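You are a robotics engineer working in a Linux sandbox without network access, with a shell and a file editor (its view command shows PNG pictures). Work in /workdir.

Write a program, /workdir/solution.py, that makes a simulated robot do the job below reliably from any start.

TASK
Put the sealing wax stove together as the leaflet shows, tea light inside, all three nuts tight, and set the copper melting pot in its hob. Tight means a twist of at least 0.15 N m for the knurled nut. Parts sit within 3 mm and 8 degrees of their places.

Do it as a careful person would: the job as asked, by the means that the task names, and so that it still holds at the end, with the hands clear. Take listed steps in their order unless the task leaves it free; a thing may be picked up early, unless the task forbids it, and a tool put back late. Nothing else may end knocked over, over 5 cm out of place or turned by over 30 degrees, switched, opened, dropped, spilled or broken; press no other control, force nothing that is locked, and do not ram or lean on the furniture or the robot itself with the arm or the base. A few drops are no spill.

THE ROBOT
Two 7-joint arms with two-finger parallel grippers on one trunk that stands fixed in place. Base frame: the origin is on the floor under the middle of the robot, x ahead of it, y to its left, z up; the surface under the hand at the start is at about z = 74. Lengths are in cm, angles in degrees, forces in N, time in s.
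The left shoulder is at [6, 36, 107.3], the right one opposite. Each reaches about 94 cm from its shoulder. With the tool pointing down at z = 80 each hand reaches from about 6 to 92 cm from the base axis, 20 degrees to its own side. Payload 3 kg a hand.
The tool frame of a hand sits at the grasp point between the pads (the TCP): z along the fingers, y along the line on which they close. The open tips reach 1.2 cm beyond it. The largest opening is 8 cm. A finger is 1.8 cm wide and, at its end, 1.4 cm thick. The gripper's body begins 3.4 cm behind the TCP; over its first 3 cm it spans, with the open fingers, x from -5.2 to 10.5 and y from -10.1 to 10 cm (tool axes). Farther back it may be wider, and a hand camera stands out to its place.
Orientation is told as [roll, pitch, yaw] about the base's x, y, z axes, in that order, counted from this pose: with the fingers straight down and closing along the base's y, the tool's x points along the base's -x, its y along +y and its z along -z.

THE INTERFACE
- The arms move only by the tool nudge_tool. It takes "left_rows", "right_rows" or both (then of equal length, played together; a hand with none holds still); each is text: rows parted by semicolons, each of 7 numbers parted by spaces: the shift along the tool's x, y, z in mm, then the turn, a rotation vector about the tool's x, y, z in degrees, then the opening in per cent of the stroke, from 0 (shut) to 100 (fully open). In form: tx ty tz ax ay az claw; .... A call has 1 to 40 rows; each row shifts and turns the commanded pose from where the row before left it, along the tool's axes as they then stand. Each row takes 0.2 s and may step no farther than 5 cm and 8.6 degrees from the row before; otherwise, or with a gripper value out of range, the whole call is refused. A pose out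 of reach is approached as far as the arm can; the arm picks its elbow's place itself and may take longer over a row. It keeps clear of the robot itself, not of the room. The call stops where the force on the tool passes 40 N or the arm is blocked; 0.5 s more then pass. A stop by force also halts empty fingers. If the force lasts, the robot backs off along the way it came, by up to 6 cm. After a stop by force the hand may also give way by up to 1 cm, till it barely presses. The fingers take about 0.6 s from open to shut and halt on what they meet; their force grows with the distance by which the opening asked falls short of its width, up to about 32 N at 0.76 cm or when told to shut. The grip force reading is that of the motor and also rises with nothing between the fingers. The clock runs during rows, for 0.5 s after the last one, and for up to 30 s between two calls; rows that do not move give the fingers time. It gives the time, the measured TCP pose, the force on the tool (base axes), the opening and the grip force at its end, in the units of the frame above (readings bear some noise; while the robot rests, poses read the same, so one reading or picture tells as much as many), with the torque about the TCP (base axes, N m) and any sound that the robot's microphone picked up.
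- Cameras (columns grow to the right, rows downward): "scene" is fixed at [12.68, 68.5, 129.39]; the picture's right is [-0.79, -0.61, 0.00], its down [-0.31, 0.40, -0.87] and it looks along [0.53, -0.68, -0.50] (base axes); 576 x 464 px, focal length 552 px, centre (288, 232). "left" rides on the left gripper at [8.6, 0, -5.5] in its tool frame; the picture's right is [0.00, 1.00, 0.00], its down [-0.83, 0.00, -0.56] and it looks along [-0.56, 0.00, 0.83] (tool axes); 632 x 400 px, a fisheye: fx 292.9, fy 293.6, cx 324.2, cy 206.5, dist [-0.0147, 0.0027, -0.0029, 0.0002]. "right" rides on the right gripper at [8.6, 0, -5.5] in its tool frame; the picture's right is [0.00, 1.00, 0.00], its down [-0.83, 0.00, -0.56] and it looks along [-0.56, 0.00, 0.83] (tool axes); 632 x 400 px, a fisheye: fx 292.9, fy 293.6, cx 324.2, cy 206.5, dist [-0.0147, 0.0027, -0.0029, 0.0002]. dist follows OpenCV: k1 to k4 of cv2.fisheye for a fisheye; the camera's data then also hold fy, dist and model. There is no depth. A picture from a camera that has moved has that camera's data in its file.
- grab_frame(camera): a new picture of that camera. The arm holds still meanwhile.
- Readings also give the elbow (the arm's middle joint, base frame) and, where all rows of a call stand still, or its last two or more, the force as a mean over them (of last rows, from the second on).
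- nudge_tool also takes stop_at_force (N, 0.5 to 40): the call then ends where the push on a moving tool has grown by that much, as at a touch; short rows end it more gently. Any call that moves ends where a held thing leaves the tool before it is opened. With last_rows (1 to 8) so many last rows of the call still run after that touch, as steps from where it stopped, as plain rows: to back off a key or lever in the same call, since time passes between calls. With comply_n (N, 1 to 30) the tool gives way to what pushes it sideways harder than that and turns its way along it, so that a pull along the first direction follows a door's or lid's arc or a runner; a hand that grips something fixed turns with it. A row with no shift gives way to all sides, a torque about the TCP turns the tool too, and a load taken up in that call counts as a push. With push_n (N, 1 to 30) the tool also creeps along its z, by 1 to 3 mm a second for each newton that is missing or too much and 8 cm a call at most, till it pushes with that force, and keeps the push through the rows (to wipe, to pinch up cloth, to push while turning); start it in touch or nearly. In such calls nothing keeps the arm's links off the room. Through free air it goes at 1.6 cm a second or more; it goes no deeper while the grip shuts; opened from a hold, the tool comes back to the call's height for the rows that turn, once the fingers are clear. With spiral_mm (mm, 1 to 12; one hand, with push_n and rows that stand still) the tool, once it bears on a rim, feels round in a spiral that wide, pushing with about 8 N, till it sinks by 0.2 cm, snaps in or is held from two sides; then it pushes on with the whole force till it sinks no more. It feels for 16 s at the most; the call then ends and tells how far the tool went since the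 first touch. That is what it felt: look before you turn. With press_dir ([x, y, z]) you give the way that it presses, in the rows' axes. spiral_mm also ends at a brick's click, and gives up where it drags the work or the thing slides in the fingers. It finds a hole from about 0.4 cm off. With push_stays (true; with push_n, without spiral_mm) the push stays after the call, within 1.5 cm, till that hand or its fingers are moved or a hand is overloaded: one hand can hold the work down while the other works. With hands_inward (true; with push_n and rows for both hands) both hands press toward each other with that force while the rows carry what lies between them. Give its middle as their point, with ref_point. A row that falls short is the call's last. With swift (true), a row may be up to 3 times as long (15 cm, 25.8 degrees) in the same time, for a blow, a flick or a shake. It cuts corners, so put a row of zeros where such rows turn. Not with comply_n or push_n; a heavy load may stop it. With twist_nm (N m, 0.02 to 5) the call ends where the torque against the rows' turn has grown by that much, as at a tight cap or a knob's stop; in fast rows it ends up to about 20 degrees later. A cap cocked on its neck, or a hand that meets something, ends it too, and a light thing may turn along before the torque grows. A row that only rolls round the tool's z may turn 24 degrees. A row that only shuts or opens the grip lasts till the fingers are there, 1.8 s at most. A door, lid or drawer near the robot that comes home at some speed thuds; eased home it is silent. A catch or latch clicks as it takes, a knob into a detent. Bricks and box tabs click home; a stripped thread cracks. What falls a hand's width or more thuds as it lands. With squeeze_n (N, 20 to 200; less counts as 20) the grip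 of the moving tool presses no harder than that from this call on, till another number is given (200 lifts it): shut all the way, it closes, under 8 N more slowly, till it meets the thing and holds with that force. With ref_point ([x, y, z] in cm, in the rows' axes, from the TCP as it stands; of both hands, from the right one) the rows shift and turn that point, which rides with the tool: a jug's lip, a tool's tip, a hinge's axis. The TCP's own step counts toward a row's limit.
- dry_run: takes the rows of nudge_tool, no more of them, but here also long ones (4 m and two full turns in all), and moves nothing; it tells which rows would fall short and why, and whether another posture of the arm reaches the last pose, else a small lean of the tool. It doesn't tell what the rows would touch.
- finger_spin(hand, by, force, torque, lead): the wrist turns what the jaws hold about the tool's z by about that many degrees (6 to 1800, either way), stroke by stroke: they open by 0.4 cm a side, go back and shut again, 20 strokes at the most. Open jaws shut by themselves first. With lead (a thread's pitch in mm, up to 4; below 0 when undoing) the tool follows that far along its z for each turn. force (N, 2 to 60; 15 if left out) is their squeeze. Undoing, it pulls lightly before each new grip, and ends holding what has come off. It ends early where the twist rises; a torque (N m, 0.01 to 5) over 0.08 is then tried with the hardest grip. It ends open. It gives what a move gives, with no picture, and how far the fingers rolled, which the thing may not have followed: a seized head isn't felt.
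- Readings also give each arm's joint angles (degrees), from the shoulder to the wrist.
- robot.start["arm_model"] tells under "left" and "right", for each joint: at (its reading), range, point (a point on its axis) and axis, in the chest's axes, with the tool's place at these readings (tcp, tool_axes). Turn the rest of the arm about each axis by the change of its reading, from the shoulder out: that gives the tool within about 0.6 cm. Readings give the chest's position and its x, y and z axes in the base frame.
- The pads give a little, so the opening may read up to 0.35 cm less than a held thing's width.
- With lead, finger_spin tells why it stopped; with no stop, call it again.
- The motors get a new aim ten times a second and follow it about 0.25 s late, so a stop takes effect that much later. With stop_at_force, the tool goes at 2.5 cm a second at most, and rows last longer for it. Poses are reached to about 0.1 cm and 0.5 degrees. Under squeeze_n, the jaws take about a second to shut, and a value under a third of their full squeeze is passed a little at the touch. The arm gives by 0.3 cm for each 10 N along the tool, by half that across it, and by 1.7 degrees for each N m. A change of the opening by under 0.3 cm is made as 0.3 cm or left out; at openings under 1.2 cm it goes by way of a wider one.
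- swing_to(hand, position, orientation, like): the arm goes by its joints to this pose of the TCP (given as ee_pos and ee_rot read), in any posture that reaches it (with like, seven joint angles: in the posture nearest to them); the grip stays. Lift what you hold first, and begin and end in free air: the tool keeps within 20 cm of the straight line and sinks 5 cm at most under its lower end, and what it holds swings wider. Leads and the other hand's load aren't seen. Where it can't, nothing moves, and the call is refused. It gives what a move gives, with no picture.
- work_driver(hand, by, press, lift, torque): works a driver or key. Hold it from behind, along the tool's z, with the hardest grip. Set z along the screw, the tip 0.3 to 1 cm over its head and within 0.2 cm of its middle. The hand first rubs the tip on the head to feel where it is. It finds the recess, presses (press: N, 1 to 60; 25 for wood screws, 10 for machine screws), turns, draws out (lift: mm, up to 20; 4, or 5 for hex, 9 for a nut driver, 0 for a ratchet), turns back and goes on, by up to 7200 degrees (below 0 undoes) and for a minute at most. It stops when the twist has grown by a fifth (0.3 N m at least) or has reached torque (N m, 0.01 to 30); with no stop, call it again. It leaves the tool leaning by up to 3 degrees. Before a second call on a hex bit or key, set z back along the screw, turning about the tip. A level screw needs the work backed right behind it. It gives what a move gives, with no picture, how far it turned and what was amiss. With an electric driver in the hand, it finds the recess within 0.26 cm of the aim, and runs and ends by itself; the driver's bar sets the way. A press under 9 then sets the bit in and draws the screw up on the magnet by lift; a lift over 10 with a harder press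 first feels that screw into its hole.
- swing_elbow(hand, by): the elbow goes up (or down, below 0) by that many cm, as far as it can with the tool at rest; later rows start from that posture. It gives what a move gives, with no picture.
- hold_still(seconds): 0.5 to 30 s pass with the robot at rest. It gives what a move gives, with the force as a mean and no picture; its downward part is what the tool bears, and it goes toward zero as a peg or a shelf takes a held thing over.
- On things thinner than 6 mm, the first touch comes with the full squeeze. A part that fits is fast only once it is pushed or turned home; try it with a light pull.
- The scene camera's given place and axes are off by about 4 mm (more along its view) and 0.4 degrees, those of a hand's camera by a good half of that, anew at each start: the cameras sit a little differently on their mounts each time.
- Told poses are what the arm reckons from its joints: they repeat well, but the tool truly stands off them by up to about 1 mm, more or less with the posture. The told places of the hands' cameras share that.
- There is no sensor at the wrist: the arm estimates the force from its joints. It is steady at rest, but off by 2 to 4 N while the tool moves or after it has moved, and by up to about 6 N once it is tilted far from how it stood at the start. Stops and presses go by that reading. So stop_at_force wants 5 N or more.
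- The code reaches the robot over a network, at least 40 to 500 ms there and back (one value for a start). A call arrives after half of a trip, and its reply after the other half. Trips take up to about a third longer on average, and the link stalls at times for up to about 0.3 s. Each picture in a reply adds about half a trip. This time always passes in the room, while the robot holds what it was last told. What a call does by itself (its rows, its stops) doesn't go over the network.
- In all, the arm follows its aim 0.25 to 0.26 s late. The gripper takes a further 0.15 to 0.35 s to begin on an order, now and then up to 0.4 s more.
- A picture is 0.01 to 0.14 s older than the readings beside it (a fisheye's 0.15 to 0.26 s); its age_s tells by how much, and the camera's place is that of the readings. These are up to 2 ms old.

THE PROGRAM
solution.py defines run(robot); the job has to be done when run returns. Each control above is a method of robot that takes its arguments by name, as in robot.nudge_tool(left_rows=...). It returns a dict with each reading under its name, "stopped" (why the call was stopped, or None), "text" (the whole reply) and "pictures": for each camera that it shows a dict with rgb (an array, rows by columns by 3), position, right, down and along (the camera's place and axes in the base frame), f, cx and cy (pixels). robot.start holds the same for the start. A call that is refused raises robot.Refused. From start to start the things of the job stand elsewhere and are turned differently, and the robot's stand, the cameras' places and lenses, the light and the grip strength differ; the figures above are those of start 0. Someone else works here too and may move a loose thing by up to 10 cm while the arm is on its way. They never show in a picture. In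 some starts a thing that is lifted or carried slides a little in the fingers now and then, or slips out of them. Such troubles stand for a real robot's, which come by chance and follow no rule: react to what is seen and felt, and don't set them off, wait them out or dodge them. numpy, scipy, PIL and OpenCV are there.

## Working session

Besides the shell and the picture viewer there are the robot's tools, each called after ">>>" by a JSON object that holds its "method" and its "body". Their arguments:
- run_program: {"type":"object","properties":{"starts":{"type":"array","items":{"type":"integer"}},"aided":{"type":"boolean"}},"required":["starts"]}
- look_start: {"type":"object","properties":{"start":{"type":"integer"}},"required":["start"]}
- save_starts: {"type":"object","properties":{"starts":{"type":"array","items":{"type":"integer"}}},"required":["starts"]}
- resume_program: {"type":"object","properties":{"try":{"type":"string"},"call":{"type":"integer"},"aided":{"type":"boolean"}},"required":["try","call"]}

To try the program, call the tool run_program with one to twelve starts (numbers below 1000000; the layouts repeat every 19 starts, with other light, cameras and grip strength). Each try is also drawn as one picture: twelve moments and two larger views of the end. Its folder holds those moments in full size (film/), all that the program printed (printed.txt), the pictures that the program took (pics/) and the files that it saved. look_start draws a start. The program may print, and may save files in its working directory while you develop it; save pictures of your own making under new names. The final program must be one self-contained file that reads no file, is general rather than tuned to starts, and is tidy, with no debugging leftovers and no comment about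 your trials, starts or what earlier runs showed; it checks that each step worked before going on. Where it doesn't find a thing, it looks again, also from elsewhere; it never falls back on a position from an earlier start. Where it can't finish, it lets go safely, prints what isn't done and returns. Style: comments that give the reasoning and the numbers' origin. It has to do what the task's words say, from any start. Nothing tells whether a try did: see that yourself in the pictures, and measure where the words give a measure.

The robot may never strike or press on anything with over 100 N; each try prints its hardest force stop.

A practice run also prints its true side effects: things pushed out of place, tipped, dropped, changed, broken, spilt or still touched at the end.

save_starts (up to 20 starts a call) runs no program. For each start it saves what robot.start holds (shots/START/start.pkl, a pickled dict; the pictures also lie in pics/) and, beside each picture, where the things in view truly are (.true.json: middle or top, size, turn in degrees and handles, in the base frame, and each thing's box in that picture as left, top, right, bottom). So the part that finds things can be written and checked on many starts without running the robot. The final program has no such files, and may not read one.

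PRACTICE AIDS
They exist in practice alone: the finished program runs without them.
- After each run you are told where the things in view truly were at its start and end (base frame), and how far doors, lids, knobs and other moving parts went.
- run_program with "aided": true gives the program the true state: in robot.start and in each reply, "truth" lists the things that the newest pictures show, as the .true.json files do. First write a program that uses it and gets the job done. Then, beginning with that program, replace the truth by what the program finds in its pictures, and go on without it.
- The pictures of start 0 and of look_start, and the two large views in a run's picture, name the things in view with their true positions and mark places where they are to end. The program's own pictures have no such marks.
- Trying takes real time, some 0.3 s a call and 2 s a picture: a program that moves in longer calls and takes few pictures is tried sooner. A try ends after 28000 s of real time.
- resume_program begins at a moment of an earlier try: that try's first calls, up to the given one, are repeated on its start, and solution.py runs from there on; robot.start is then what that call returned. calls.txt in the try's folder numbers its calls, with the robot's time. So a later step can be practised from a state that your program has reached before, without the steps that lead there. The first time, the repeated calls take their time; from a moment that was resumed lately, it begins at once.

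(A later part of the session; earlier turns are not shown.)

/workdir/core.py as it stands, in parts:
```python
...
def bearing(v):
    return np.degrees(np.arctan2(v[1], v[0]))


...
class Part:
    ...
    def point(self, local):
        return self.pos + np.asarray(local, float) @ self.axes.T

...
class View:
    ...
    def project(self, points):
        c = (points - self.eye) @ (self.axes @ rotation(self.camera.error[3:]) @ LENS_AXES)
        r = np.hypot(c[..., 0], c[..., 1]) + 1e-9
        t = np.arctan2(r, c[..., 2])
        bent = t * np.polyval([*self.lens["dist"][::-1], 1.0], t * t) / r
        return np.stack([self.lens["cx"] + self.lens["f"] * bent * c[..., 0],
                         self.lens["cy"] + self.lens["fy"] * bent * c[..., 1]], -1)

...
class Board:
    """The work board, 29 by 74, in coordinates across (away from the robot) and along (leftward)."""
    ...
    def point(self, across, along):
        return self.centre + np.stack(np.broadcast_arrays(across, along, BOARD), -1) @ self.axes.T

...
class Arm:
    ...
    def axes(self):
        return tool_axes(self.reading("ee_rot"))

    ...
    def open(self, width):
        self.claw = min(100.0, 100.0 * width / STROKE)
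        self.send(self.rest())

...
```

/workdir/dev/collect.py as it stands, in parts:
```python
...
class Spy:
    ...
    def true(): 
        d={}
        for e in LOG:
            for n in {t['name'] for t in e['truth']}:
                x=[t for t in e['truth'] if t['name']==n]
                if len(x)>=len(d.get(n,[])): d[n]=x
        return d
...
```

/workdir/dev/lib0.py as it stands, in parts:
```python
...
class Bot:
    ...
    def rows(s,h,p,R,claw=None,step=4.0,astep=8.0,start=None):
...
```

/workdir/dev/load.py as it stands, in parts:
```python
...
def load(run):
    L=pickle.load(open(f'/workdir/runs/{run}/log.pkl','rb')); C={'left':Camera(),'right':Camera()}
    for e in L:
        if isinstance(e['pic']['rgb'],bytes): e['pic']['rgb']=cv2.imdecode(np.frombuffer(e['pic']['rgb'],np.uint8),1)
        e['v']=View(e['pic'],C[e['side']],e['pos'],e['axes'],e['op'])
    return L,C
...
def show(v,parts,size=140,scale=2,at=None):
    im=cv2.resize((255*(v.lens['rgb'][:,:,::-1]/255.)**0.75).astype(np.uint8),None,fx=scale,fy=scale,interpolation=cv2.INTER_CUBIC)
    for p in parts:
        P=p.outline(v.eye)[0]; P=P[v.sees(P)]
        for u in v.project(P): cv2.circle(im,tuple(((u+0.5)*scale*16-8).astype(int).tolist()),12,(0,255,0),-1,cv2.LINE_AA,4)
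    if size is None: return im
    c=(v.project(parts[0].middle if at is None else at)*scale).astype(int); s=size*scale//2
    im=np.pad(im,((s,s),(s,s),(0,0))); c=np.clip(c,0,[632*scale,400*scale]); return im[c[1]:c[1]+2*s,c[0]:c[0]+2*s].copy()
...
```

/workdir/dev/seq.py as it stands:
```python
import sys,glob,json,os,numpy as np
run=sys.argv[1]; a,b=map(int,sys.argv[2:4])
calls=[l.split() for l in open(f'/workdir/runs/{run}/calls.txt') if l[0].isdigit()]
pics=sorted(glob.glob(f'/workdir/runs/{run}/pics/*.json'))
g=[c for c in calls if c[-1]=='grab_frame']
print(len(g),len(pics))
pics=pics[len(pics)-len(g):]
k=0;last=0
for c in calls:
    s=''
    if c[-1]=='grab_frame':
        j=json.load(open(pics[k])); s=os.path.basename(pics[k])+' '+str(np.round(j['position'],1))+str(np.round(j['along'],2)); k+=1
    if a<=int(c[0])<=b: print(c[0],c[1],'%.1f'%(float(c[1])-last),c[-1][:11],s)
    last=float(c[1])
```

View /workdir/runs/027_start58/film.png

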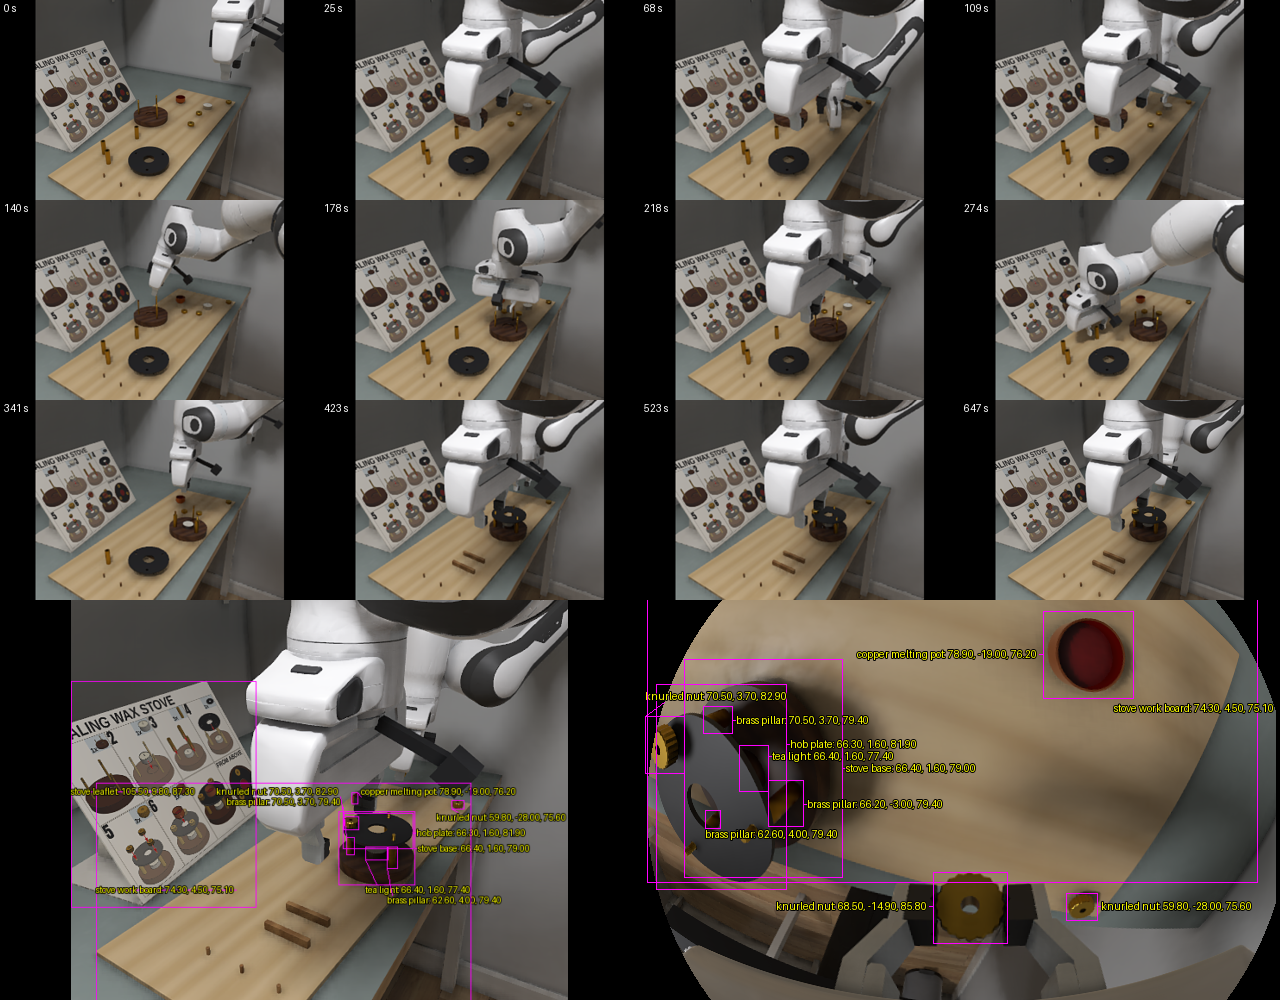

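>>> {"method": "resume_program", "body": {"try": "025_start63", "call": 668}}

```text
start 63: the program ran to its end; ended at 1073 s after 0 calls; force stops 0; side effects: none; picture: runs/028_start63/film.png
truly, at the start (base frame, cm): stove base middle [63.5, 8.4, 79.0], turned -92.0 degrees; tea light middle [68.0, -23.9, 75.7], turned -24.0 degrees; brass pillar middle [79.8, 24.1, 77.2], turned -164.0 degrees; brass pillar middle [75.2, 5.0, 77.2], turned -119.0 degrees; brass pillar middle [51.6, 5.4, 76.3], turned -150.0 degrees; hob plate middle [65.0, 26.3, 76.5], turned -92.0 degrees; copper melting pot middle [75.2, -16.5, 76.2], turned -13.0 degrees; knurled nut middle [67.2, -6.5, 75.6], turned 39.0 degrees; knurled nut middle [55.3, -17.5, 75.6], turned 52.0 degrees; knurled nut middle [58.2, -27.3, 75.6], turned 62.0 degrees; stove work board middle [70.3, 8.1, 75.1], turned -92.0 degrees
truly, at the end (base frame, cm): stove base middle [64.0, 8.8, 79.0], turned -92.0 degrees; tea light middle [63.9, 8.9, 77.4], turned 16.0 degrees; brass pillar middle [68.5, 8.7, 79.4], turned 174.0 degrees; brass pillar middle [61.8, 12.9, 79.4], turned -104.0 degrees; brass pillar middle [61.6, 4.9, 79.4], turned -171.0 degrees; hob plate middle [64.0, 8.8, 81.9], turned -92.0 degrees; copper melting pot middle [75.2, -16.5, 76.2], turned -13.0 degrees; knurled nut middle [61.8, 12.9, 82.8], turned -1.0 degrees; knurled nut middle [61.5, 4.9, 82.8], turned 40.0 degrees; knurled nut middle [68.6, 8.7, 82.8], turned 49.0 degrees; stove work board middle [70.3, 8.2, 75.1], turned -92.0 degrees; stove leaflet middle [101.6, -1.7, 87.3], turned -100.0 degrees
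time: 1072.6
left_ee_pos: [56.1, 36.1, 101.97]
left_ee_rot: [-0.1, 0.0, -0.2]
left_force: [0.5, -0.9, 1.2]
left_torque: [0.26, 0.02, -0.07]
left_opening: 3.81
left_grasp_force: 0.1
left_joint angles: [-15.6, -4.6, 15.3, 131.8, 1.7, 52.6, -1.6]
left_elbow: [11.79, 35.41, 139.4]
right_ee_pos: [60.96, 4.63, 85.75]
right_ee_rot: [-0.7, -62.0, 30.7]
right_force: [-1.0, 0.0, -1.7]
right_torque: [0.07, -0.12, 0.05]
right_opening: 0.0
right_grasp_force: 16.5
right_joint angles: [-29.1, 72.3, 67.4, 115.8, -159.5, 45.1, 101.7]
right_elbow: [36.8, -44.49, 113.9]
right joints allow a turn about the tool's z of: [40.0, -360.0]
chest position: [-0.01, 0.01, 107.29]
chest axes: [[1.0, 0.0, 0.0], [0.0, 1.0, 0.0], [0.0, 0.0, 1.0]]
```

```bash
cd /workdir && python dev/seq.py 025_start63 630 690
```

```text
106 109
630 1021.0 1.4 nudge_tool 
631 1022.2 1.2 nudge_tool 
632 1023.4 1.2 nudge_tool 
633 1024.6 1.2 nudge_tool 
634 1025.8 1.2 nudge_tool 
635 1027.0 1.2 nudge_tool 
636 1028.2 1.2 nudge_tool 
637 1029.4 1.2 nudge_tool 
638 1030.6 1.2 nudge_tool 
639 1031.6 1.0 nudge_tool 
640 1033.0 1.4 nudge_tool 
641 1034.2 1.2 nudge_tool 
642 1035.6 1.4 nudge_tool 
643 1036.8 1.2 nudge_tool 
644 1038.3 1.5 nudge_tool 
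645 1039.5 1.2 nudge_tool 
646 1040.8 1.3 nudge_tool 
647 1042.2 1.4 nudge_tool 
648 1043.5 1.3 nudge_tool 
649 1044.7 1.2 nudge_tool 
650 1046.0 1.3 nudge_tool 
651 1047.0 1.0 nudge_tool 
652 1048.2 1.2 nudge_tool 
653 1049.2 1.0 nudge_tool 
654 1050.6 1.4 nudge_tool 
655 1051.8 1.2 nudge_tool 
656 1053.2 1.4 nudge_tool 
657 1054.4 1.2 nudge_tool 
658 1055.4 1.0 nudge_tool 
659 1056.4 1.0 nudge_tool 
660 1057.4 1.0 nudge_tool 
661 1058.6 1.2 nudge_tool 
662 1060.0 1.4 nudge_tool 
663 1061.2 1.2 nudge_tool 
664 1062.7 1.5 nudge_tool 
665 1063.9 1.2 nudge_tool 
666 1064.8 0.9 nudge_tool 
667 1071.0 6.2 nudge_tool 
668 1072.6 1.6 nudge_tool 
669 1074.0 1.4 nudge_tool 
670 1079.1 5.1 nudge_tool 
671 1080.5 1.4 nudge_tool 
672 1080.6 0.1 grab_frame 726_left.json [ 47.4  29.9 107.4][ 0.56 -0.   -0.83]
673 1082.5 1.9 swing_elbow 
674 1084.1 1.6 nudge_tool 
675 1084.2 0.1 grab_frame 730_right.json [ 47.6 -14.  107.4][ 0.56  0.01 -0.83]
676 1086.4 2.2 nudge_tool 
677 1086.5 0.1 grab_frame 732_right.json [ 47.4 -35.9 107.6][ 0.56 -0.01 -0.83]
678 1088.8 2.3 nudge_tool 
679 1088.8 0.0 grab_frame 734_left.json [ 47.5   7.9 107.4][ 0.56  0.   -0.83]
680 1096.4 7.6 nudge_tool 
681 1099.8 3.4 nudge_tool 
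682 1099.8 0.0 grab_frame 737_right.json [56.9  9.  97.6][ 0.56 -0.02 -0.83]
683 1101.3 1.5 swing_elbow 
684 1104.3 3.0 nudge_tool 
685 1104.4 0.1 grab_frame 740_right.json [62.5  1.9 97.6][ 0.12  0.55 -0.83]
686 1106.5 2.1 swing_elbow 
687 1109.9 3.4 nudge_tool 
688 1116.2 6.3 nudge_tool 
689 1117.2 1.0 nudge_tool 
690 1118.3 1.1 nudge_tool 
```

>>> {"method": "resume_program", "body": {"try": "025_start63", "call": 669}}

```text
start 63: the program ran to its end; ended at 1074 s after 0 calls; force stops 0; side effects: none; picture: runs/029_start63/film.png
truly, at the start (base frame, cm): stove base middle [63.5, 8.4, 79.0], turned -92.0 degrees; tea light middle [68.0, -23.9, 75.7], turned -24.0 degrees; brass pillar middle [79.8, 24.1, 77.2], turned -164.0 degrees; brass pillar middle [75.2, 5.0, 77.2], turned -119.0 degrees; brass pillar middle [51.6, 5.4, 76.3], turned -150.0 degrees; hob plate middle [65.0, 26.3, 76.5], turned -92.0 degrees; copper melting pot middle [75.2, -16.5, 76.2], turned -13.0 degrees; knurled nut middle [67.2, -6.5, 75.6], turned 39.0 degrees; knurled nut middle [55.3, -17.5, 75.6], turned 52.0 degrees; knurled nut middle [58.2, -27.3, 75.6], turned 62.0 degrees; stove work board middle [70.3, 8.1, 75.1], turned -92.0 degrees
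truly, at the end (base frame, cm): stove base middle [64.0, 8.8, 79.0], turned -92.0 degrees; tea light middle [63.9, 8.9, 77.4], turned 16.0 degrees; brass pillar middle [68.5, 8.7, 79.4], turned 174.0 degrees; brass pillar middle [61.8, 12.9, 79.4], turned -104.0 degrees; brass pillar middle [61.6, 4.9, 79.4], turned -171.0 degrees; hob plate middle [64.0, 8.8, 81.9], turned -92.0 degrees; copper melting pot middle [75.2, -16.5, 76.2], turned -13.0 degrees; knurled nut middle [61.8, 12.9, 82.8], turned -1.0 degrees; knurled nut middle [61.5, 4.9, 82.8], turned 40.0 degrees; knurled nut middle [68.6, 8.7, 82.8], turned 49.0 degrees; stove work board middle [70.3, 8.2, 75.1], turned -92.0 degrees; stove leaflet middle [101.6, -1.7, 87.3], turned -100.0 degrees
time: 1074.0
left_ee_pos: [56.11, 36.1, 101.97]
left_ee_rot: [-0.1, 0.0, -0.2]
left_force: [0.6, -0.8, 1.1]
left_torque: [0.22, 0.03, -0.06]
left_opening: 3.81
left_grasp_force: 0.1
left_joint angles: [-15.6, -4.6, 15.3, 131.8, 1.7, 52.6, -1.6]
left_elbow: [11.79, 35.41, 139.4]
right_ee_pos: [60.96, 4.61, 86.34]
right_ee_rot: [0.3, -62.3, 29.9]
right_force: [-0.9, -0.3, -1.6]
right_torque: [0.03, -0.12, -0.01]
right_opening: 0.0
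right_grasp_force: 16.5
right_joint angles: [-29.6, 72.1, 68.0, 116.1, -159.3, 45.0, 101.9]
right_elbow: [36.7, -44.69, 114.1]
right joints allow a turn about the tool's z of: [40.0, -360.0]
chest position: [-0.01, 0.01, 107.29]
chest axes: [[1.0, 0.0, 0.0], [0.0, 1.0, 0.0], [0.0, 0.0, 1.0]]
```

```bash
cd /workdir && cat > dev/t31.py <<'E'
import pickle,glob,numpy as np
np.set_printoptions(precision=1,suppress=True,linewidth=200)
for f in sorted(glob.glob('/workdir/runs/0[12]*/arms.pkl')):
    E=pickle.load(open(f,'rb'))
    if not E: continue
    r=np.array([e[3]['right_elbow'] for e in E]); l=np.array([e[3]['left_elbow'] for e in E])
    i=r[:,1].argmin(); k=l[:,1].argmax()
    print(f.split('/')[3],r[i],E[i][3]['right_ee_pos'],E[i][3]['right_ee_rot'],'| L',l[k])
E
python dev/t31.py; grep -l "leant\|blocked" runs/*/trace.txt runs/*/printed.txt 2>/dev/null; grep -h "blocked" runs/*/trace.txt | cut -c1-160
```

```text
017_start19 [ 11.7 -36.5 139.5] [55.94, -36.09, 101.97] [0.1, 0.2, -0.2] | L [ 35.6  37.3 121. ]
017_start20 [ 11.7 -36.4 139.4] [56.02, -35.99, 101.94] [0.1, 0.0, 0.0] | L [ 11.7  36.4 139.5]
017_start23 [ 29.6 -41.9 129.1] [58.92, -10.69, 84.96] [0.2, -61.7, 50.1] | L [ 26.9  37.9 132.3]
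017_start25 [ 11.7 -36.7 139.4] [56.1, -35.92, 102.01] [0.1, -0.3, 0.1] | L [ 31.2  44.8 126.1]
017_start29 [ 26.6 -38.5 132.5] [60.13, -14.47, 89.59] [-0.2, 0.2, -173.4] | L [ 11.7  37.  139.4]
017_start31 [ 11.8 -37.3 139.4] [56.02, -36.04, 101.88] [0.1, 0.0, 0.0] | L [ 35.6  40.9 120.1]
017_start34 [ 13.4 -46.5 137.3] [53.13, -29.29, 93.96] [-0.1, -37.9, 70.6] | L [ 11.7  36.2 139.5]
017_start37 [ 11.7 -36.7 139.4] [56.03, -35.95, 101.99] [0.1, 0.1, 0.1] | L [ 11.8  36.4 139.4]
018_start38 [ 36.7 -39.6 117.7] [73.42, -3.47, 86.43] [0.0, -62.4, 90.0] | L [ 36.1  45.8 115.3]
018_start39 [ 11.6 -37.6 139.4] [55.97, -36.09, 101.92] [0.3, -0.1, 0.3] | L [ 35.5  49.3 111.7]
018_start42 [ 30.8 -38.9 128.4] [57.33, -35.99, 78.71] [0.2, 27.2, -0.4] | L [ 35.7  47.8 114.2]
018_start44 [ 11.7 -37.5 139.4] [55.95, -36.04, 102.02] [0.0, 0.1, -0.1] | L [ 31.5  56.3 109.5]
018_start46 [ 11.7 -38.1 139.4] [55.99, -36.01, 101.99] [0.0, 0.1, -0.3] | L [ 34.3  51.3 113.1]
018_start47 [ 35.1 -40.6 121.3] [69.62, -5.28, 86.49] [0.2, -62.3, 89.9] | L [ 35.7  45.9 116.7]
018_start48 [ 33.4 -39.3 124.8] [68.69, -49.33, 76.38] [0.0, -0.4, -15.3] | L [ 37.4  39.2 115.8]
018_start49 [ 11.7 -37.2 139.4] [55.93, -36.06, 101.9] [-0.1, 0.3, -0.1] | L [ 11.7  36.4 139.5]
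018_start50 [ 35.5 -48.5 113.8] [62.58, -3.2, 84.94] [-0.2, -62.4, 70.6] | L [ 35.6  48.6 113.2]
018_start53 [ 27.9 -40.7 131.1] [58.57, -31.56, 79.07] [0.5, 2.6, 14.0] | L [ 37.4  44.1 111. ]
018_start54 [ 11.6 -37.7 139.4] [55.91, -36.01, 101.97] [0.0, -0.1, 0.2] | L [ 11.7  36.2 139.5]
018_start56 [ 11.7 -37.  139.4] [56.01, -35.95, 102.09] [0.0, 0.1, -0.1] | L [ 12.   43.5 138.5]
019_start13 [ 29.9 -43.1 128.4] [57.24, -24.02, 76.81] [0.1, -24.2, 60.4] | L [ 27.8  36.7 131.6]
019_start2 [ 11.7 -39.5 139.3] [55.93, -35.99, 101.94] [0.2, -0.1, -0.1] | L [ 11.6  38.2 139.4]
019_start6 [ 36.1 -40.8 119. ] [67.11, -7.11, 78.32] [0.2, 48.2, -151.6] | L [ 26.5  38.9 132.5]
019_start7 [ 32.7 -46.4 123. ] [62.02, -30.07, 78.52] [-0.1, -25.1, 164.8] | L [ 29.2  37.4 130.3]
020_start13 [ 35.7 -44.3 118.1] [74.42, -30.12, 79.75] [-0.3, -25.2, 120.0] | L [ 35.8  40.4 119.8]
020_start2 [ 33.9 -43.2 122.7] [71.9, -29.73, 78.1] [0.2, -25.1, 90.4] | L [ 37.2  37.9 116.8]
020_start6 [ 36.9 -39.3 117.5] [75.18, -16.45, 79.7] [0.5, -25.5, 104.8] | L [ 21.3  39.4 136. ]
020_start7 [ 11.7 -37.9 139.4] [55.94, -36.02, 101.95] [0.0, 0.0, -0.1] | L [ 37.8  38.8 114.3]
021_start13 [ 11.5 -37.3 139.5] [55.9, -36.04, 101.94] [-0.1, -0.3, 0.1] | L [ 35.5  43.8 119. ]
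021_start2 [ 35.7 -41.4 119.8] [67.83, -17.32, 78.96] [-0.3, -25.0, 134.7] | L [ 11.6  36.3 139.5]
021_start7 [ 36.7 -38.4 118.3] [70.51, -10.21, 76.37] [0.0, 48.1, -154.2] | L [ 32.8  36.8 125.9]
022_start10 [ 11.7 -35.8 139.5] [55.98, -35.96, 102.03] [0.0, 0.0, 0.0] | L [ 11.5  36.4 139.5]
022_start14 [  2.7 -36.1 139.8] [49.24, -35.38, 108.3] [0.0, -0.1, 0.2] | L [ 11.6  36.  139.5]
022_start18 [ 11.7 -36.  139.5] [56.01, -35.9, 102.02] [0.4, 0.1, -0.1] | L [ 14.5  35.7 138.8]
022_start2 [ 11.7 -36.  139.5] [55.99, -35.95, 102.01] [-0.2, 0.1, 0.1] | L [ 11.7  36.4 139.5]
023_start10 [ 11.7 -35.8 139.5] [55.99, -36.01, 102.01] [0.0, 0.1, 0.0] | L [ 11.6  36.5 139.5]
023_start2 [ 11.6 -36.  139.5] [55.93, -36.03, 102.0] [0.0, -0.2, 0.2] | L [ 11.7  36.4 139.4]
024_start10 [  8.9 -36.9 139.8] [53.02, -39.99, 102.02] [0.0, -0.1, -15.0] | L [ 11.7  36.5 139.5]
024_start2 [  8.8 -38.8 139.7] [53.0, -40.02, 102.01] [-0.1, 0.0, -14.9] | L [ 11.6  36.1 139.5]
026_start58 [ 11.5 -37.7 139.4] [55.77, -36.01, 101.91] [0.3, -0.1, -0.2] | L [ 35.2  50.3 110.8]
026_start60 [  8.8 -38.8 139.7] [53.02, -39.94, 102.0] [0.2, -0.2, -14.8] | L [ 11.7  36.7 139.5]
026_start63 [ 11.6 -37.4 139.4] [56.0, -35.91, 102.22] [-0.1, 0.0, 0.1] | L [ 30.9  49.2 123.9]
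runs/014_start13/trace.txt
runs/017_start34/trace.txt
runs/021_start13/trace.txt
runs/027_start58/printed.txt
1017.2   #649 STOP row 9 (right hand): the arm was blocked (fore 
1052.5   #670 STOP row 10 (right hand): the arm was blocked (for 
1086.9   #690 STOP row 10 (right hand): the arm was blocked (for 
1122.2   #711 STOP row 10 (right hand): the arm was blocked (for 
 815.8   #476 STOP row 16 (right hand): the arm was blocked (forearm on something outside); the commanded pose is now the measured one 
 853.7   #495 STOP row 15 (right hand): the arm was blocked (forearm on something outside); the commanded pose is now the measured one 
 892.4   #515 STOP row 16 (right hand): the arm was blocked (forearm on something outside); the commanded pose is now the measured one 
 929.8   #534 STOP row 15 (right hand): the arm was blocked (forearm on something outside); the commanded pose is now the measured one 
 968.2   #554 STOP row 16 (right hand): the arm was blocked (forearm on something outside); the commanded pose is now the measured one 
 748.6   #394 STOP row 7 (left hand): the arm was blocked (forearm on something outside); the commanded pose is now the measured one 
```

>>> {"method": "resume_program", "body": {"try": "025_start63", "call": 670}}

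```text
start 63: the program ran to its end; ended at 1079 s after 0 calls; force stops 0; side effects: none; picture: runs/030_start63/film.png
truly, at the start (base frame, cm): stove base middle [63.5, 8.4, 79.0], turned -92.0 degrees; tea light middle [68.0, -23.9, 75.7], turned -24.0 degrees; brass pillar middle [79.8, 24.1, 77.2], turned -164.0 degrees; brass pillar middle [75.2, 5.0, 77.2], turned -119.0 degrees; brass pillar middle [51.6, 5.4, 76.3], turned -150.0 degrees; hob plate middle [65.0, 26.3, 76.5], turned -92.0 degrees; copper melting pot middle [75.2, -16.5, 76.2], turned -13.0 degrees; knurled nut middle [67.2, -6.5, 75.6], turned 39.0 degrees; knurled nut middle [55.3, -17.5, 75.6], turned 52.0 degrees; knurled nut middle [58.2, -27.3, 75.6], turned 62.0 degrees; stove work board middle [70.3, 8.1, 75.1], turned -92.0 degrees
truly, at the end (base frame, cm): stove base middle [64.0, 8.8, 79.0], turned -92.0 degrees; tea light middle [63.9, 8.9, 77.4], turned 16.0 degrees; brass pillar middle [68.5, 8.7, 79.4], turned 174.0 degrees; brass pillar middle [61.8, 12.9, 79.4], turned -104.0 degrees; brass pillar middle [61.6, 4.9, 79.4], turned -171.0 degrees; hob plate middle [64.0, 8.8, 81.9], turned -92.0 degrees; copper melting pot middle [75.2, -16.5, 76.2], turned -13.0 degrees; knurled nut middle [61.8, 12.9, 82.8], turned -1.0 degrees; knurled nut middle [61.5, 4.9, 82.8], turned 40.0 degrees; knurled nut middle [68.6, 8.7, 82.8], turned 49.0 degrees; stove work board middle [70.3, 8.2, 75.1], turned -92.0 degrees
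time: 1079.1
left_ee_pos: [56.13, 35.99, 102.0]
left_ee_rot: [-0.1, 0.0, -0.2]
left_force: [1.3, -0.4, 0.1]
left_torque: [0.08, 0.23, -0.16]
left_opening: 3.81
left_grasp_force: 0.1
left_joint angles: [-15.5, -4.6, 15.4, 131.7, 1.7, 52.7, -1.4]
left_elbow: [11.79, 35.31, 139.4]
right_ee_pos: [58.75, -12.84, 98.05]
right_ee_rot: [0.2, -0.3, 17.3]
right_force: [0.2, -0.8, 0.7]
right_torque: [0.12, 0.05, 0.0]
right_opening: 0.0
right_grasp_force: 16.5
right_joint angles: [-48.7, 50.8, 85.2, 115.1, -54.8, 70.5, 41.4]
right_elbow: [28.6, -49.29, 126.8]
right joints allow a turn about the tool's z of: [100.0, -260.0]
the right forearm leant on something, up to 73 N
chest position: [0.0, 0.01, 107.29]
chest axes: [[1.0, 0.0, -0.0001], [0.0, 1.0, 0.0], [0.0001, 0.0, 1.0]]
stops so far: 1
stopped in row 19 (right hand): the arm was blocked (forearm on something outside); the commanded pose is now the measured one
```

```bash
cd /workdir && python - <<'E'
import pickle,numpy as np,glob,json
s=pickle.load(open('shots/0/start.pkl','rb'))
print(s.keys()); print(json.dumps(s['arm_model']['right'])[:2500])
print(sorted(int(x.split('/')[1]) for x in glob.glob('shots/*')))
for n in range(19):
    try: T=json.load(open(glob.glob(f'shots/{n}/pics/*scene.true.json')[0]))
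    except Exception as e: print(n,e); continue
    T=T if isinstance(T,list) else T.get('things',T)
    print(n,[(t['name'],np.round(t.get('centre',t.get('top')),1).tolist(),t.get('yaw')) for t in T if 'board' in t['name']])
E
cat dev/t6.py | head -60
```

```text
dict_keys(['stopped', 'text', 'time', 'left_ee_pos', 'left_ee_rot', 'left_force', 'left_torque', 'left_opening', 'left_grasp_force', 'left_joint angles', 'left_elbow', 'right_ee_pos', 'right_ee_rot', 'right_force', 'right_torque', 'right_opening', 'right_grasp_force', 'right_joint angles', 'right_elbow', 'chest position', 'chest axes', 'pictures', 'arm_model'])
{"at": [19.9, -6.15, 5.37, 129.99, 0.71, 56.14, 24.85], "range": [[-164.0, 164.0], [-99.0, 99.0], [-164.0, 164.0], [6.0, 174.0], [-164.0, 164.0], [-33.0, 179.0], [-209.0, 119.0]], "point": [[6.0, -36.0, 0.0], [6.0, -36.0, 0.0], [2.82, -37.15, 31.42], [10.24, -33.65, 32.3], [43.3, -18.22, 17.75], [43.3, -18.22, 17.75], [51.28, -14.52, 7.05]], "axis": [[0.0, 0.0, 1.0], [-0.3404, 0.9403, 0.0], [-0.1007, -0.0364, 0.9943], [-0.4264, 0.9045, -0.01], [0.7534, 0.349, -0.5573], [-0.4201, 0.9075, 0.0003], [-0.0002, 0.0003, -1.0]], "slides": [false, false, false, false, false, false, false], "tcp": [51.28, -14.52, -2.95], "tool_axes": [[-1.0, 0.0002, 0.0002], [0.0002, 1.0, 0.0003], [-0.0002, 0.0003, -1.0]]}
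[0, 1, 2, 3, 4, 5, 6, 7, 8, 9, 10, 11, 12, 13, 14, 15, 16, 17, 18]
0 [('stove work board', [69.5, 1.2, 75.1], -89.0)]
1 [('stove work board', [74.3, 4.5, 75.1], -94.0)]
2 []
3 [('stove work board', [69.4, -12.6, 75.1], -90.0)]
4 [('stove work board', [69.0, -6.0, 75.1], -90.0)]
5 [('stove work board', [69.0, -1.0, 75.1], -90.0)]
6 [('stove work board', [70.3, 8.1, 75.1], -92.0)]
7 [('stove work board', [74.0, 4.0, 75.1], -90.0)]
8 [('stove work board', [69.0, -1.0, 75.1], -90.0)]
9 [('stove work board', [75.0, 7.2, 75.1], -92.0)]
10 [('stove work board', [68.3, -14.0, 75.1], -88.0)]
11 [('stove work board', [69.6, -5.5, 75.1], -90.0), ('folding board', [75.0, 5.0, 67.8], -90.0)]
12 [('stove work board', [74.8, 2.5, 75.1], -90.0), ('folding board', [80.0, 15.0, 67.8], -90.0)]
13 [('stove work board', [69.1, 2.1, 75.1], -89.0)]
14 [('stove work board', [68.9, -8.6, 75.1], -89.0)]
15 [('stove work board', [68.9, 0.8, 75.1], -89.0)]
16 [('stove work board', [69.0, -1.0, 75.1], -90.0)]
17 [('stove work board', [69.0, -6.0, 75.1], -90.0)]
18 [('stove work board', [69.2, -8.0, 75.1], -90.0)]
exec(open('dev/load.py').read()); exec(open('core.py').read())
import json
class Fake:
    def __init__(s,n): s.start=pickle.load(open(f'shots/{n}/start.pkl','rb'))
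for n in range(19):
    T=json.load(open(f'shots/{n}/pics/000_scene.true.json')); T=T if isinstance(T,list) else T['things']
    J=Job(Fake(n)); bd=[t for t in T if 'work board' in t['name']]; pl=[t for t in T if 'hob' in t['name']][0]
    J.board=Board.__new__(Board); J.board.axes=about_z(pl['yaw']+90); J.board.centre=at_height(pl['centre']-J.board.axes@[-6,18,0],0)
    for t in T:
        k=KIND.get(t['name'])
        if k=='base': J.base=Part(k,at_height(t['centre'],BOARD),rotation([0,np.radians(t['tilt']),0])@about_z(t['yaw']+90))
        elif k: J.loose.append(lying(k,np.array(t['centre']),t['tilt'],180)); J.loose[-1].axes=J.loose[-1].axes@(about_z(t['yaw']+90) if k=='plate' else np.eye(3))
    t0=time.time(); J.site=J.choose_site(); o=[]
    best=lambda p:min(J.arms,key=lambda a:span(p,a.shoulder))
    for p in [p for p in J.loose if span(p.middle,J.site)-p.radius<8.5-1.5*(p.kind=='plate')]:
        g=J.choose_grasp(best(p.pos),p,ANY_PITCH); sp=J.free_spots(best(p.pos),p); o.append('clear %s %s'%(p.kind,g and g.rpy[1:].round())); p.pos=sp[0]; p.axes=np.eye(3)
    if span(J.site,J.base.pos)>.5:
        g=J.choose_grasp(best(J.base.pos),J.base,(0,-8,-16,-24)); o.append('BASE %s'%(g and g.rpy[1:].round())); J.base=Part('base',J.site,J.base.axes)
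    for k in COUNT:
        for st,p in enumerate(sorted([p for p in J.loose if p.kind==k],key=lambda p:span(p.pos,J.base.pos))):
            g=J.choose_grasp(best(p.pos),p,GRIPS[k].pitches) if p.tilt<8 else None
            if g is None: g=J.choose_grasp(best(p.pos),p,ANY_PITCH); o.append('shift %s t%d %s %d'%(k,p.tilt,g and g.rpy[1:].round(),len(J.free_spots(best(p.pos),p))))
            elif g.rpy[1] and k!='tea light': o.append('%s p%d'%(k,g.rpy[1]))
            J.loose.remove(p); J.mounted[k,st]=J.base.local(J.seat(k,st).pos)
        if k=='nut':
            for st in range(3):
                J.mounted['nut',st]=STUDS[st]+UP*HOB
            for st in range(3):
                try: h=J.plan_hold(st); o.append('%s%d'%(h.worker.side[0],h.high-h.low)+'/%d/%d'%(h.rpy[2]-180,h.rpy[1]))
                except Mishap: o.append('NOHOLD')
    print(n,J.site[:2],' | '.join(o),'%.0fs'%(time.time()-t0))
```

```bash
cd /workdir/dev && cat > t32.py <<'E'
from load import *
ims=[]
for run in ('026_start58','026_start63','026_start60','018_start50'):
    L,C=load(run); e=L[2]; v=e['v']; C['right'].error=L[-1]['err'] if L[-1]['side']=='right' else [x for x in L if x['side']=='right'][-1]['err']
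    b=Board([x['v'] for x in L[:4]])
    im=show(v,[],None,1)
    for z,col,xs in ((74,(0,255,0),np.arange(-20,25,1.)),(0,(0,0,255),np.arange(-90,-20,2.))):
        for al in (-50,-55,-60,-65,-70):
            P=b.point(xs,al); P[:,2]=z
            for u in v.project(P): cv2.circle(im,tuple(u.astype(int).tolist()),1,col,-1)
    print(run,b.centre,bearing(b.axes[:,0])); ims.append(im)
cv2.imwrite('o.png',np.vstack([np.hstack(ims[:2]),np.hstack(ims[2:])]))
E
python t32.py
```

```text
026_start58 [74.06  4.51  0.  ] -3.346817016601562
026_start63 [70.08  8.08  0.  ] -2.411026000976562
026_start60 [ 69.   -12.65   0.  ] 0.4939168989658356
018_start50 [74.38  2.12  0.  ] 0.0
```

View /workdir/dev/o.png

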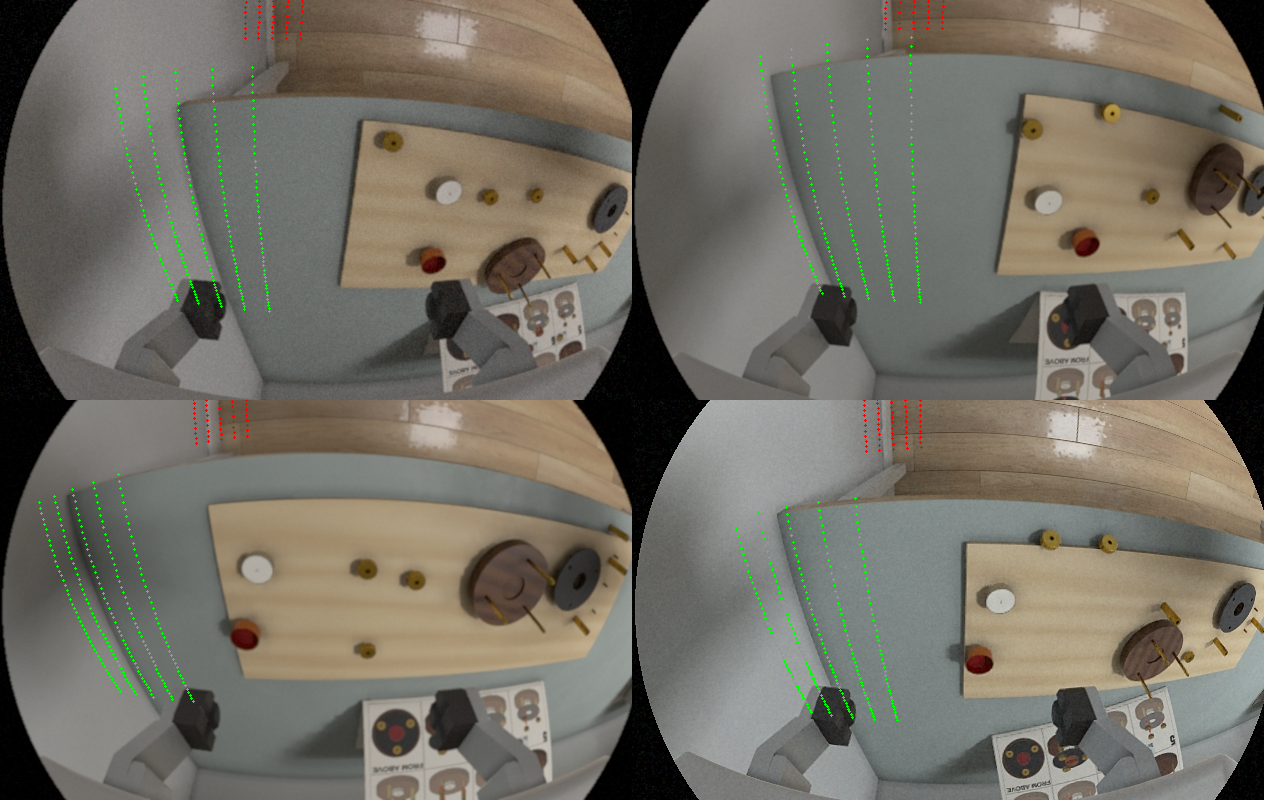

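```bash
cd /workdir/dev && cat > kin.py <<'E'
import pickle,numpy as np
from scipy.spatial.transform import Rotation as R
np.set_printoptions(precision=1,suppress=True,linewidth=220)
S=pickle.load(open('/workdir/shots/0/start.pkl','rb')); CH=np.array([0,0,107.3])
FD=np.diag([-1.,1,-1])
class Kin:
    def __init__(s,side):
        m=S['arm_model'][side]; s.at=np.array(m['at']); s.pt=np.array(m['point'])+CH; s.ax=np.array(m['axis']); s.ax/=np.linalg.norm(s.ax,axis=1)[:,None]
        s.tcp=np.array(m['tcp'])+CH; s.T=np.array(m['tool_axes']).T; s.rng=np.array(m['range']); s.sign=1 if side=='left' else -1
    def fk(s,q):
        M=np.eye(3); t=np.zeros(3); P=[];A=[]
        for i in range(7):
            p=M@s.pt[i]+t; a=M@s.ax[i]; P.append(p);A.append(a)
            r=R.from_rotvec(a*np.radians(q[i]-s.at[i])).as_matrix(); M=r@M; t=r@(t-p)+p
        return M@s.tcp+t,M@s.T,np.array(P),np.array(A)
    def jac(s,q):
        x,T,P,A=s.fk(q); return x,T,np.vstack([np.cross(A,x-P).T/100,A.T]),P
    def step(s,q,p,T,W=np.ones(7)):
        for _ in range(3):
            x,T0,J,P=s.jac(q); e=np.r_[(p-x)/100,R.from_matrix(T@T0.T).as_rotvec()]
            q=q+np.degrees(W*(J.T@np.linalg.solve((J*W)@J.T+1e-6*np.eye(6),e)))
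        return q
    def null(s,q,d):
        x,T,J,P=s.jac(q); n=np.linalg.svd(J)[2][-1]; 
        o0=s.out(q); n*=np.sign(s.out(q+n*.1)-o0); return s.step(q+n*d,x,T)
    def out(s,q):
        P=s.fk(q)[2]; u=np.cross([0,0,1],P[4]-P[0]); return s.sign*(P[3]-P[0])@u/np.linalg.norm(u)
def axes(rpy): return R.from_euler('xyz',rpy,degrees=True).as_matrix()@FD
E
cat > t33.py <<'E'
from kin import *
K=Kin('right')
for q in ([-29.1, 72.3, 67.4, 115.8, -159.5, 45.1, 101.7],[-29.7, 50.7, 55.8, 102.6, -54.5, 51.0, -144.7],[-48.7, 50.8, 85.2, 115.1, -54.8, 70.5, 41.4]):
    q=np.array(q); print()
    for i in range(9):
        x,T,P,A=K.fk(q); print(q,'elbow',P[3],'out %.1f'%K.out(q),'wrist',P[4],x)
        for _ in range(5): q=K.null(q,-3)
E
python t33.py
cat > t34.py <<'E'
from kin import *
import glob
K=Kin('right'); rows=[]
for f in sorted(glob.glob('/workdir/runs/0[12]*/arms.pkl')):
    E=pickle.load(open(f,'rb'))
    for a,b in zip(E,E[1:]):
        if b[1]!='nudge_tool': continue
        A,B=a[3],b[3]; d=K.out(np.array(B['right_joint angles']))-K.out(np.array(A['right_joint angles']))
        if abs(d)>5: rows.append((d,f.split('/')[3],b[0],K.out(np.array(A['right_joint angles'])),A['right_ee_pos'],A['right_ee_rot'],B['right_ee_pos'],B['right_ee_rot'],B['right_joint angles']))
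rows.sort(key=lambda r:-r[0]); print(len(rows))
for r in rows[:14]+rows[30:200:12]: print('%.1f'%r[0],r[1],r[2],'%.1f'%r[3],*[np.round(x).astype(int) for x in r[4:]])
E
python t34.py
```

```text
[ -29.1   72.3   67.4  115.8 -159.5   45.1  101.7] elbow [ 36.9 -44.5 113.9] out 22.4 wrist [ 50.2 -11.5  97.1] [60.9  4.6 85.8]
[ -24.4   63.4   62.4  114.9 -158.6   41.9  111. ] elbow [ 36.3 -41.7 118. ] out 19.9 wrist [ 50.5 -10.9  98.3] [60.9  4.6 85.8]
[ -18.7   55.5   56.5  114.  -158.4   38.7  120.1] elbow [ 35.3 -38.7 121.5] out 17.0 wrist [ 50.7 -10.   99.4] [60.9  4.6 85.8]
[ -12.    48.7   49.5  113.1 -158.6   35.9  128.9] elbow [ 34.  -35.5 124.1] out 14.0 wrist [ 50.8  -9.1 100.4] [60.9  4.6 85.8]
[  -4.4   43.4   41.7  112.2 -159.4   33.4  137.2] elbow [ 32.5 -32.5 126. ] out 11.1 wrist [ 50.7  -8.1 101.2] [60.9  4.6 85.8]
[   4.    39.3   33.2  111.5 -160.4   31.2  144.9] elbow [ 31.  -29.8 127.4] out 8.4 wrist [ 50.5  -7.2 101.8] [60.9  4.6 85.8]
[  12.8   36.5   24.2  110.8 -161.8   29.4  152.2] elbow [ 29.5 -27.2 128.2] out 5.8 wrist [ 50.3  -6.2 102.4] [60.9  4.6 85.8]
[  21.9   34.8   15.   110.2 -163.3   27.8  159.2] elbow [ 28.  -24.9 128.7] out 3.5 wrist [ 50.   -5.2 102.7] [60.9  4.6 85.8]
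[  31.1   33.9    5.7  109.7 -165.1   26.5  166.1] elbow [ 26.5 -22.7 128.9] out 1.3 wrist [ 49.6  -4.3 103. ] [60.9  4.6 85.8]

[ -29.7   50.7   55.8  102.6  -54.5   51.  -144.7] elbow [ 33.2 -43.6 123.7] out 14.0 wrist [ 61.2 -22.2 106.4] [ 68.8 -14.9  86.6]
[ -24.2   45.2   48.1  103.5  -46.2   46.4 -148.6] elbow [ 32.5 -41.2 125.6] out 11.7 wrist [ 60.8 -21.8 106.4] [ 68.8 -14.9  86.6]
[ -17.9   40.8   40.2  104.3  -37.9   42.7 -153. ] elbow [ 31.8 -38.8 127.1] out 9.4 wrist [ 60.3 -21.3 106.4] [ 68.8 -14.9  86.6]
[ -10.9   37.4   32.   105.   -29.7   40.  -157.6] elbow [ 31.1 -36.4 128.1] out 7.2 wrist [ 59.8 -20.8 106.3] [ 68.8 -14.9  86.6]
[  -3.4   34.9   23.6  105.6  -21.7   38.  -162.4] elbow [ 30.5 -34.2 128.9] out 5.2 wrist [ 59.4 -20.2 106.3] [ 68.8 -14.9  86.6]
[   4.4   33.3   15.   106.1  -13.8   36.7 -167.3] elbow [ 29.8 -32.  129.3] out 3.2 wrist [ 59.  -19.5 106.3] [ 68.8 -14.9  86.6]
[  12.5   32.4    6.4  106.3   -6.1   35.9 -172.2] elbow [ 29.1 -29.9 129.6] out 1.4 wrist [ 58.7 -18.9 106.3] [ 68.8 -14.9  86.6]
[  20.7   32.2   -2.2  106.4    1.6   35.8 -177.2] elbow [ 28.4 -27.9 129.6] out -0.5 wrist [ 58.5 -18.1 106.3] [ 68.8 -14.9  86.6]
[  28.8   32.8  -10.8  106.2    9.3   36.2 -182.1] elbow [ 27.7 -25.8 129.5] out -2.3 wrist [ 58.3 -17.4 106.3] [ 68.8 -14.9  86.6]

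[-48.7  50.8  85.2 115.1 -54.8  70.5  41.4] elbow [ 28.6 -49.3 126.7] out 19.6 wrist [ 54.1 -20.5 118.7] [ 58.8 -12.9  98. ]
[-47.4  41.9  80.5 116.  -46.7  64.4  37. ] elbow [ 27.  -46.8 129.9] out 16.9 wrist [ 53.6 -20.1 118.7] [ 58.8 -12.9  98. ]
[-44.9  33.7  75.2 117.  -38.3  59.4  32.1] elbow [ 25.3 -44.  132.4] out 13.9 wrist [ 53.  -19.7 118.7] [ 58.8 -12.9  98. ]
[-40.5  26.5  68.8 117.8 -30.   55.6  26.8] elbow [ 23.7 -41.  134.3] out 10.8 wrist [ 52.4 -19.1 118.7] [ 58.8 -12.9  98. ]
[-34.1  20.7  61.  118.4 -22.5  53.   21.8] elbow [ 22.4 -38.4 135.4] out 8.1 wrist [ 51.9 -18.5 118.7] [ 58.8 -12.9  98. ]
[-26.   16.6  51.8 118.7 -16.4  51.6  17.7] elbow [ 21.4 -36.3 136.1] out 5.9 wrist [ 51.5 -18.  118.7] [ 58.8 -12.9  98. ]
[-16.7  14.   41.9 119.  -11.7  50.8  14.5] elbow [ 20.6 -34.6 136.5] out 4.2 wrist [ 51.2 -17.6 118.7] [ 58.8 -12.9  98. ]
[ -6.9  12.3  31.6 119.1  -8.   50.3  12. ] elbow [ 20.  -33.4 136.7] out 2.9 wrist [ 51.  -17.3 118.7] [ 58.8 -12.9  98. ]
[  3.1  11.2  21.1 119.1  -4.9  50.1   9.8] elbow [ 19.5 -32.3 136.8] out 1.9 wrist [ 50.9 -17.  118.7] [ 58.8 -12.9  98. ]
790
22.9 018_start50 459 0.2 [ 56 -36 102] [0 0 0] [63 -3 86] [  0 -62  70] [ -38   72   74  117   66   -8 -143]
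17.3 018_start53 50 -12.1 [ 54 -20  78] [  0 -24  -1] [ 59 -32  79] [ 0  2 14] [-20  29  22 128 -24  28   7]
15.1 018_start50 33 -8.8 [ 59 -24  77] [  0 -24  -1] [ 63 -25  79] [ 1 28 -1] [-12  47  26  95 -14  70  19]
14.1 019_start13 239 -10.6 [ 57 -24  78] [  0 -24 -30] [ 58 -23  79] [ 0 48 60] [ 11  46  14  96 -35  85 -17]
13.3 018_start50 52 -7.7 [ 59 -16  77] [  0 -24  -1] [ 63 -16  79] [ 0 28 -1] [ -2  50  23  88 -10  72  24]
12.6 019_start6 105 -2.1 [67 -7 78] [  0 -24  15] [67 -7 79] [   0   48 -150] [ -14   53   37  101 -156   14  -57]
12.3 019_start7 224 -1.6 [ 61 -30  78] [  0  48 165] [ 62 -30  79] [  0 -25 165] [ -32   50   40  102  -24   65 -146]
11.6 017_start23 429 0.8 [ 56 -36 102] [0 0 0] [ 59 -11  86] [  0 -62  50] [ 150  -36 -129  126  143   23 -187]
11.3 018_start47 404 0.3 [ 56 -36 102] [0 0 0] [70 -5 86] [  0 -62  90] [ -20   54   44   98   48   38 -122]
11.2 017_start34 96 -10.4 [ 54 -20  78] [  0 -24   1] [ 59 -32  79] [ 0  2 16] [  1  27   4 129  -5  26  -7]
11.0 018_start38 454 0.3 [ 56 -36 102] [0 0 0] [73 -4 86] [  1 -62  89] [ -17   61   45   88   39   39 -114]
11.0 017_start34 450 -8.0 [ 66 -10  84] [  0   0 -55] [ 66 -10  84] [   0    0 -168] [  11   36   13  104  -12   41 -161]
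11.0 017_start34 458 -8.1 [ 66 -10  84] [  0   0 -55] [ 66 -10  84] [   0    0 -168] [  12   36   13  104  -12   41 -161]
10.9 017_start34 438 -7.9 [ 66 -10  84] [  0   0 -55] [ 66 -10  84] [   0    0 -168] [  11   36   13  104  -12   41 -161]
10.7 026_start60 249 -3.6 [65 -8 84] [  0   0 -53] [65 -8 84] [   0    0 -166] [  -2   40   30  104  -28   44 -151]
10.7 018_start53 438 -9.1 [66 -9 84] [  0   0 -54] [66 -9 84] [   0    0 -167] [  18   36    7  103   -6   41 -166]
10.6 017_start34 287 -2.3 [60 -4 84] [  0   0 -48] [60 -4 84] [   0    0 -161] [  -2   39   35  108  -32   43 -149]
10.6 018_start44 305 -5.3 [61  5 84] [  0   0 -42] [60  5 84] [   0    0 -154] [  17   42   23   96  -22   46 -156]
10.5 026_start63 307 -4.9 [61  4 84] [  0   0 -42] [61  4 84] [   0    0 -155] [  15   44   24   94  -22   47 -156]
10.5 026_start63 303 -4.9 [61  4 84] [  0   0 -42] [61  5 84] [   0    0 -154] [  16   44   24   94  -23   47 -156]
10.4 018_start39 343 -5.6 [62  4 84] [  0   0 -43] [62  4 84] [   0    0 -156] [  17   44   21   93  -20   47 -157]
10.4 018_start53 307 -3.9 [60 -3 84] [  0   0 -47] [60 -3 84] [   0    0 -160] [   5   37   28  108  -26   42 -152]
10.3 018_start39 407 -6.9 [66 -3 84] [  0   0 -50] [66 -3 84] [   0    0 -163] [  16   42   15   94  -14   46 -161]
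10.2 018_start42 458 -7.6 [ 60 -10  84] [  0   0 -53] [ 60 -10  84] [   0    0 -165] [  13   29   12  117  -10   35 -163]
10.1 018_start47 373 -2.6 [70 -5 84] [  0   0 -52] [70 -5 84] [   0    0 -165] [   0   50   33   87  -32   52 -152]
10.0 017_start19 391 -1.6 [66  0 84] [  0   0 -47] [66  0 84] [   0    0 -160] [   2   51   37   88  -36   53 -150]
9.7 017_start23 390 -4.4 [ 59 -10  84] [  0   0 -52] [ 59 -10  84] [   0    0 -166] [   1   31   25  117  -21   36 -154]
9.6 018_start53 377 -6.5 [ 58 -11  84] [  0   0 -53] [ 58 -11  84] [   0    0 -165] [  10   27   15  121  -12   34 -160]
9.3 018_start50 439 -2.3 [71 -2 84] [  0   0 -51] [71 -2 84] [   0    0 -164] [   3   54   33   80  -32   56 -153]
```

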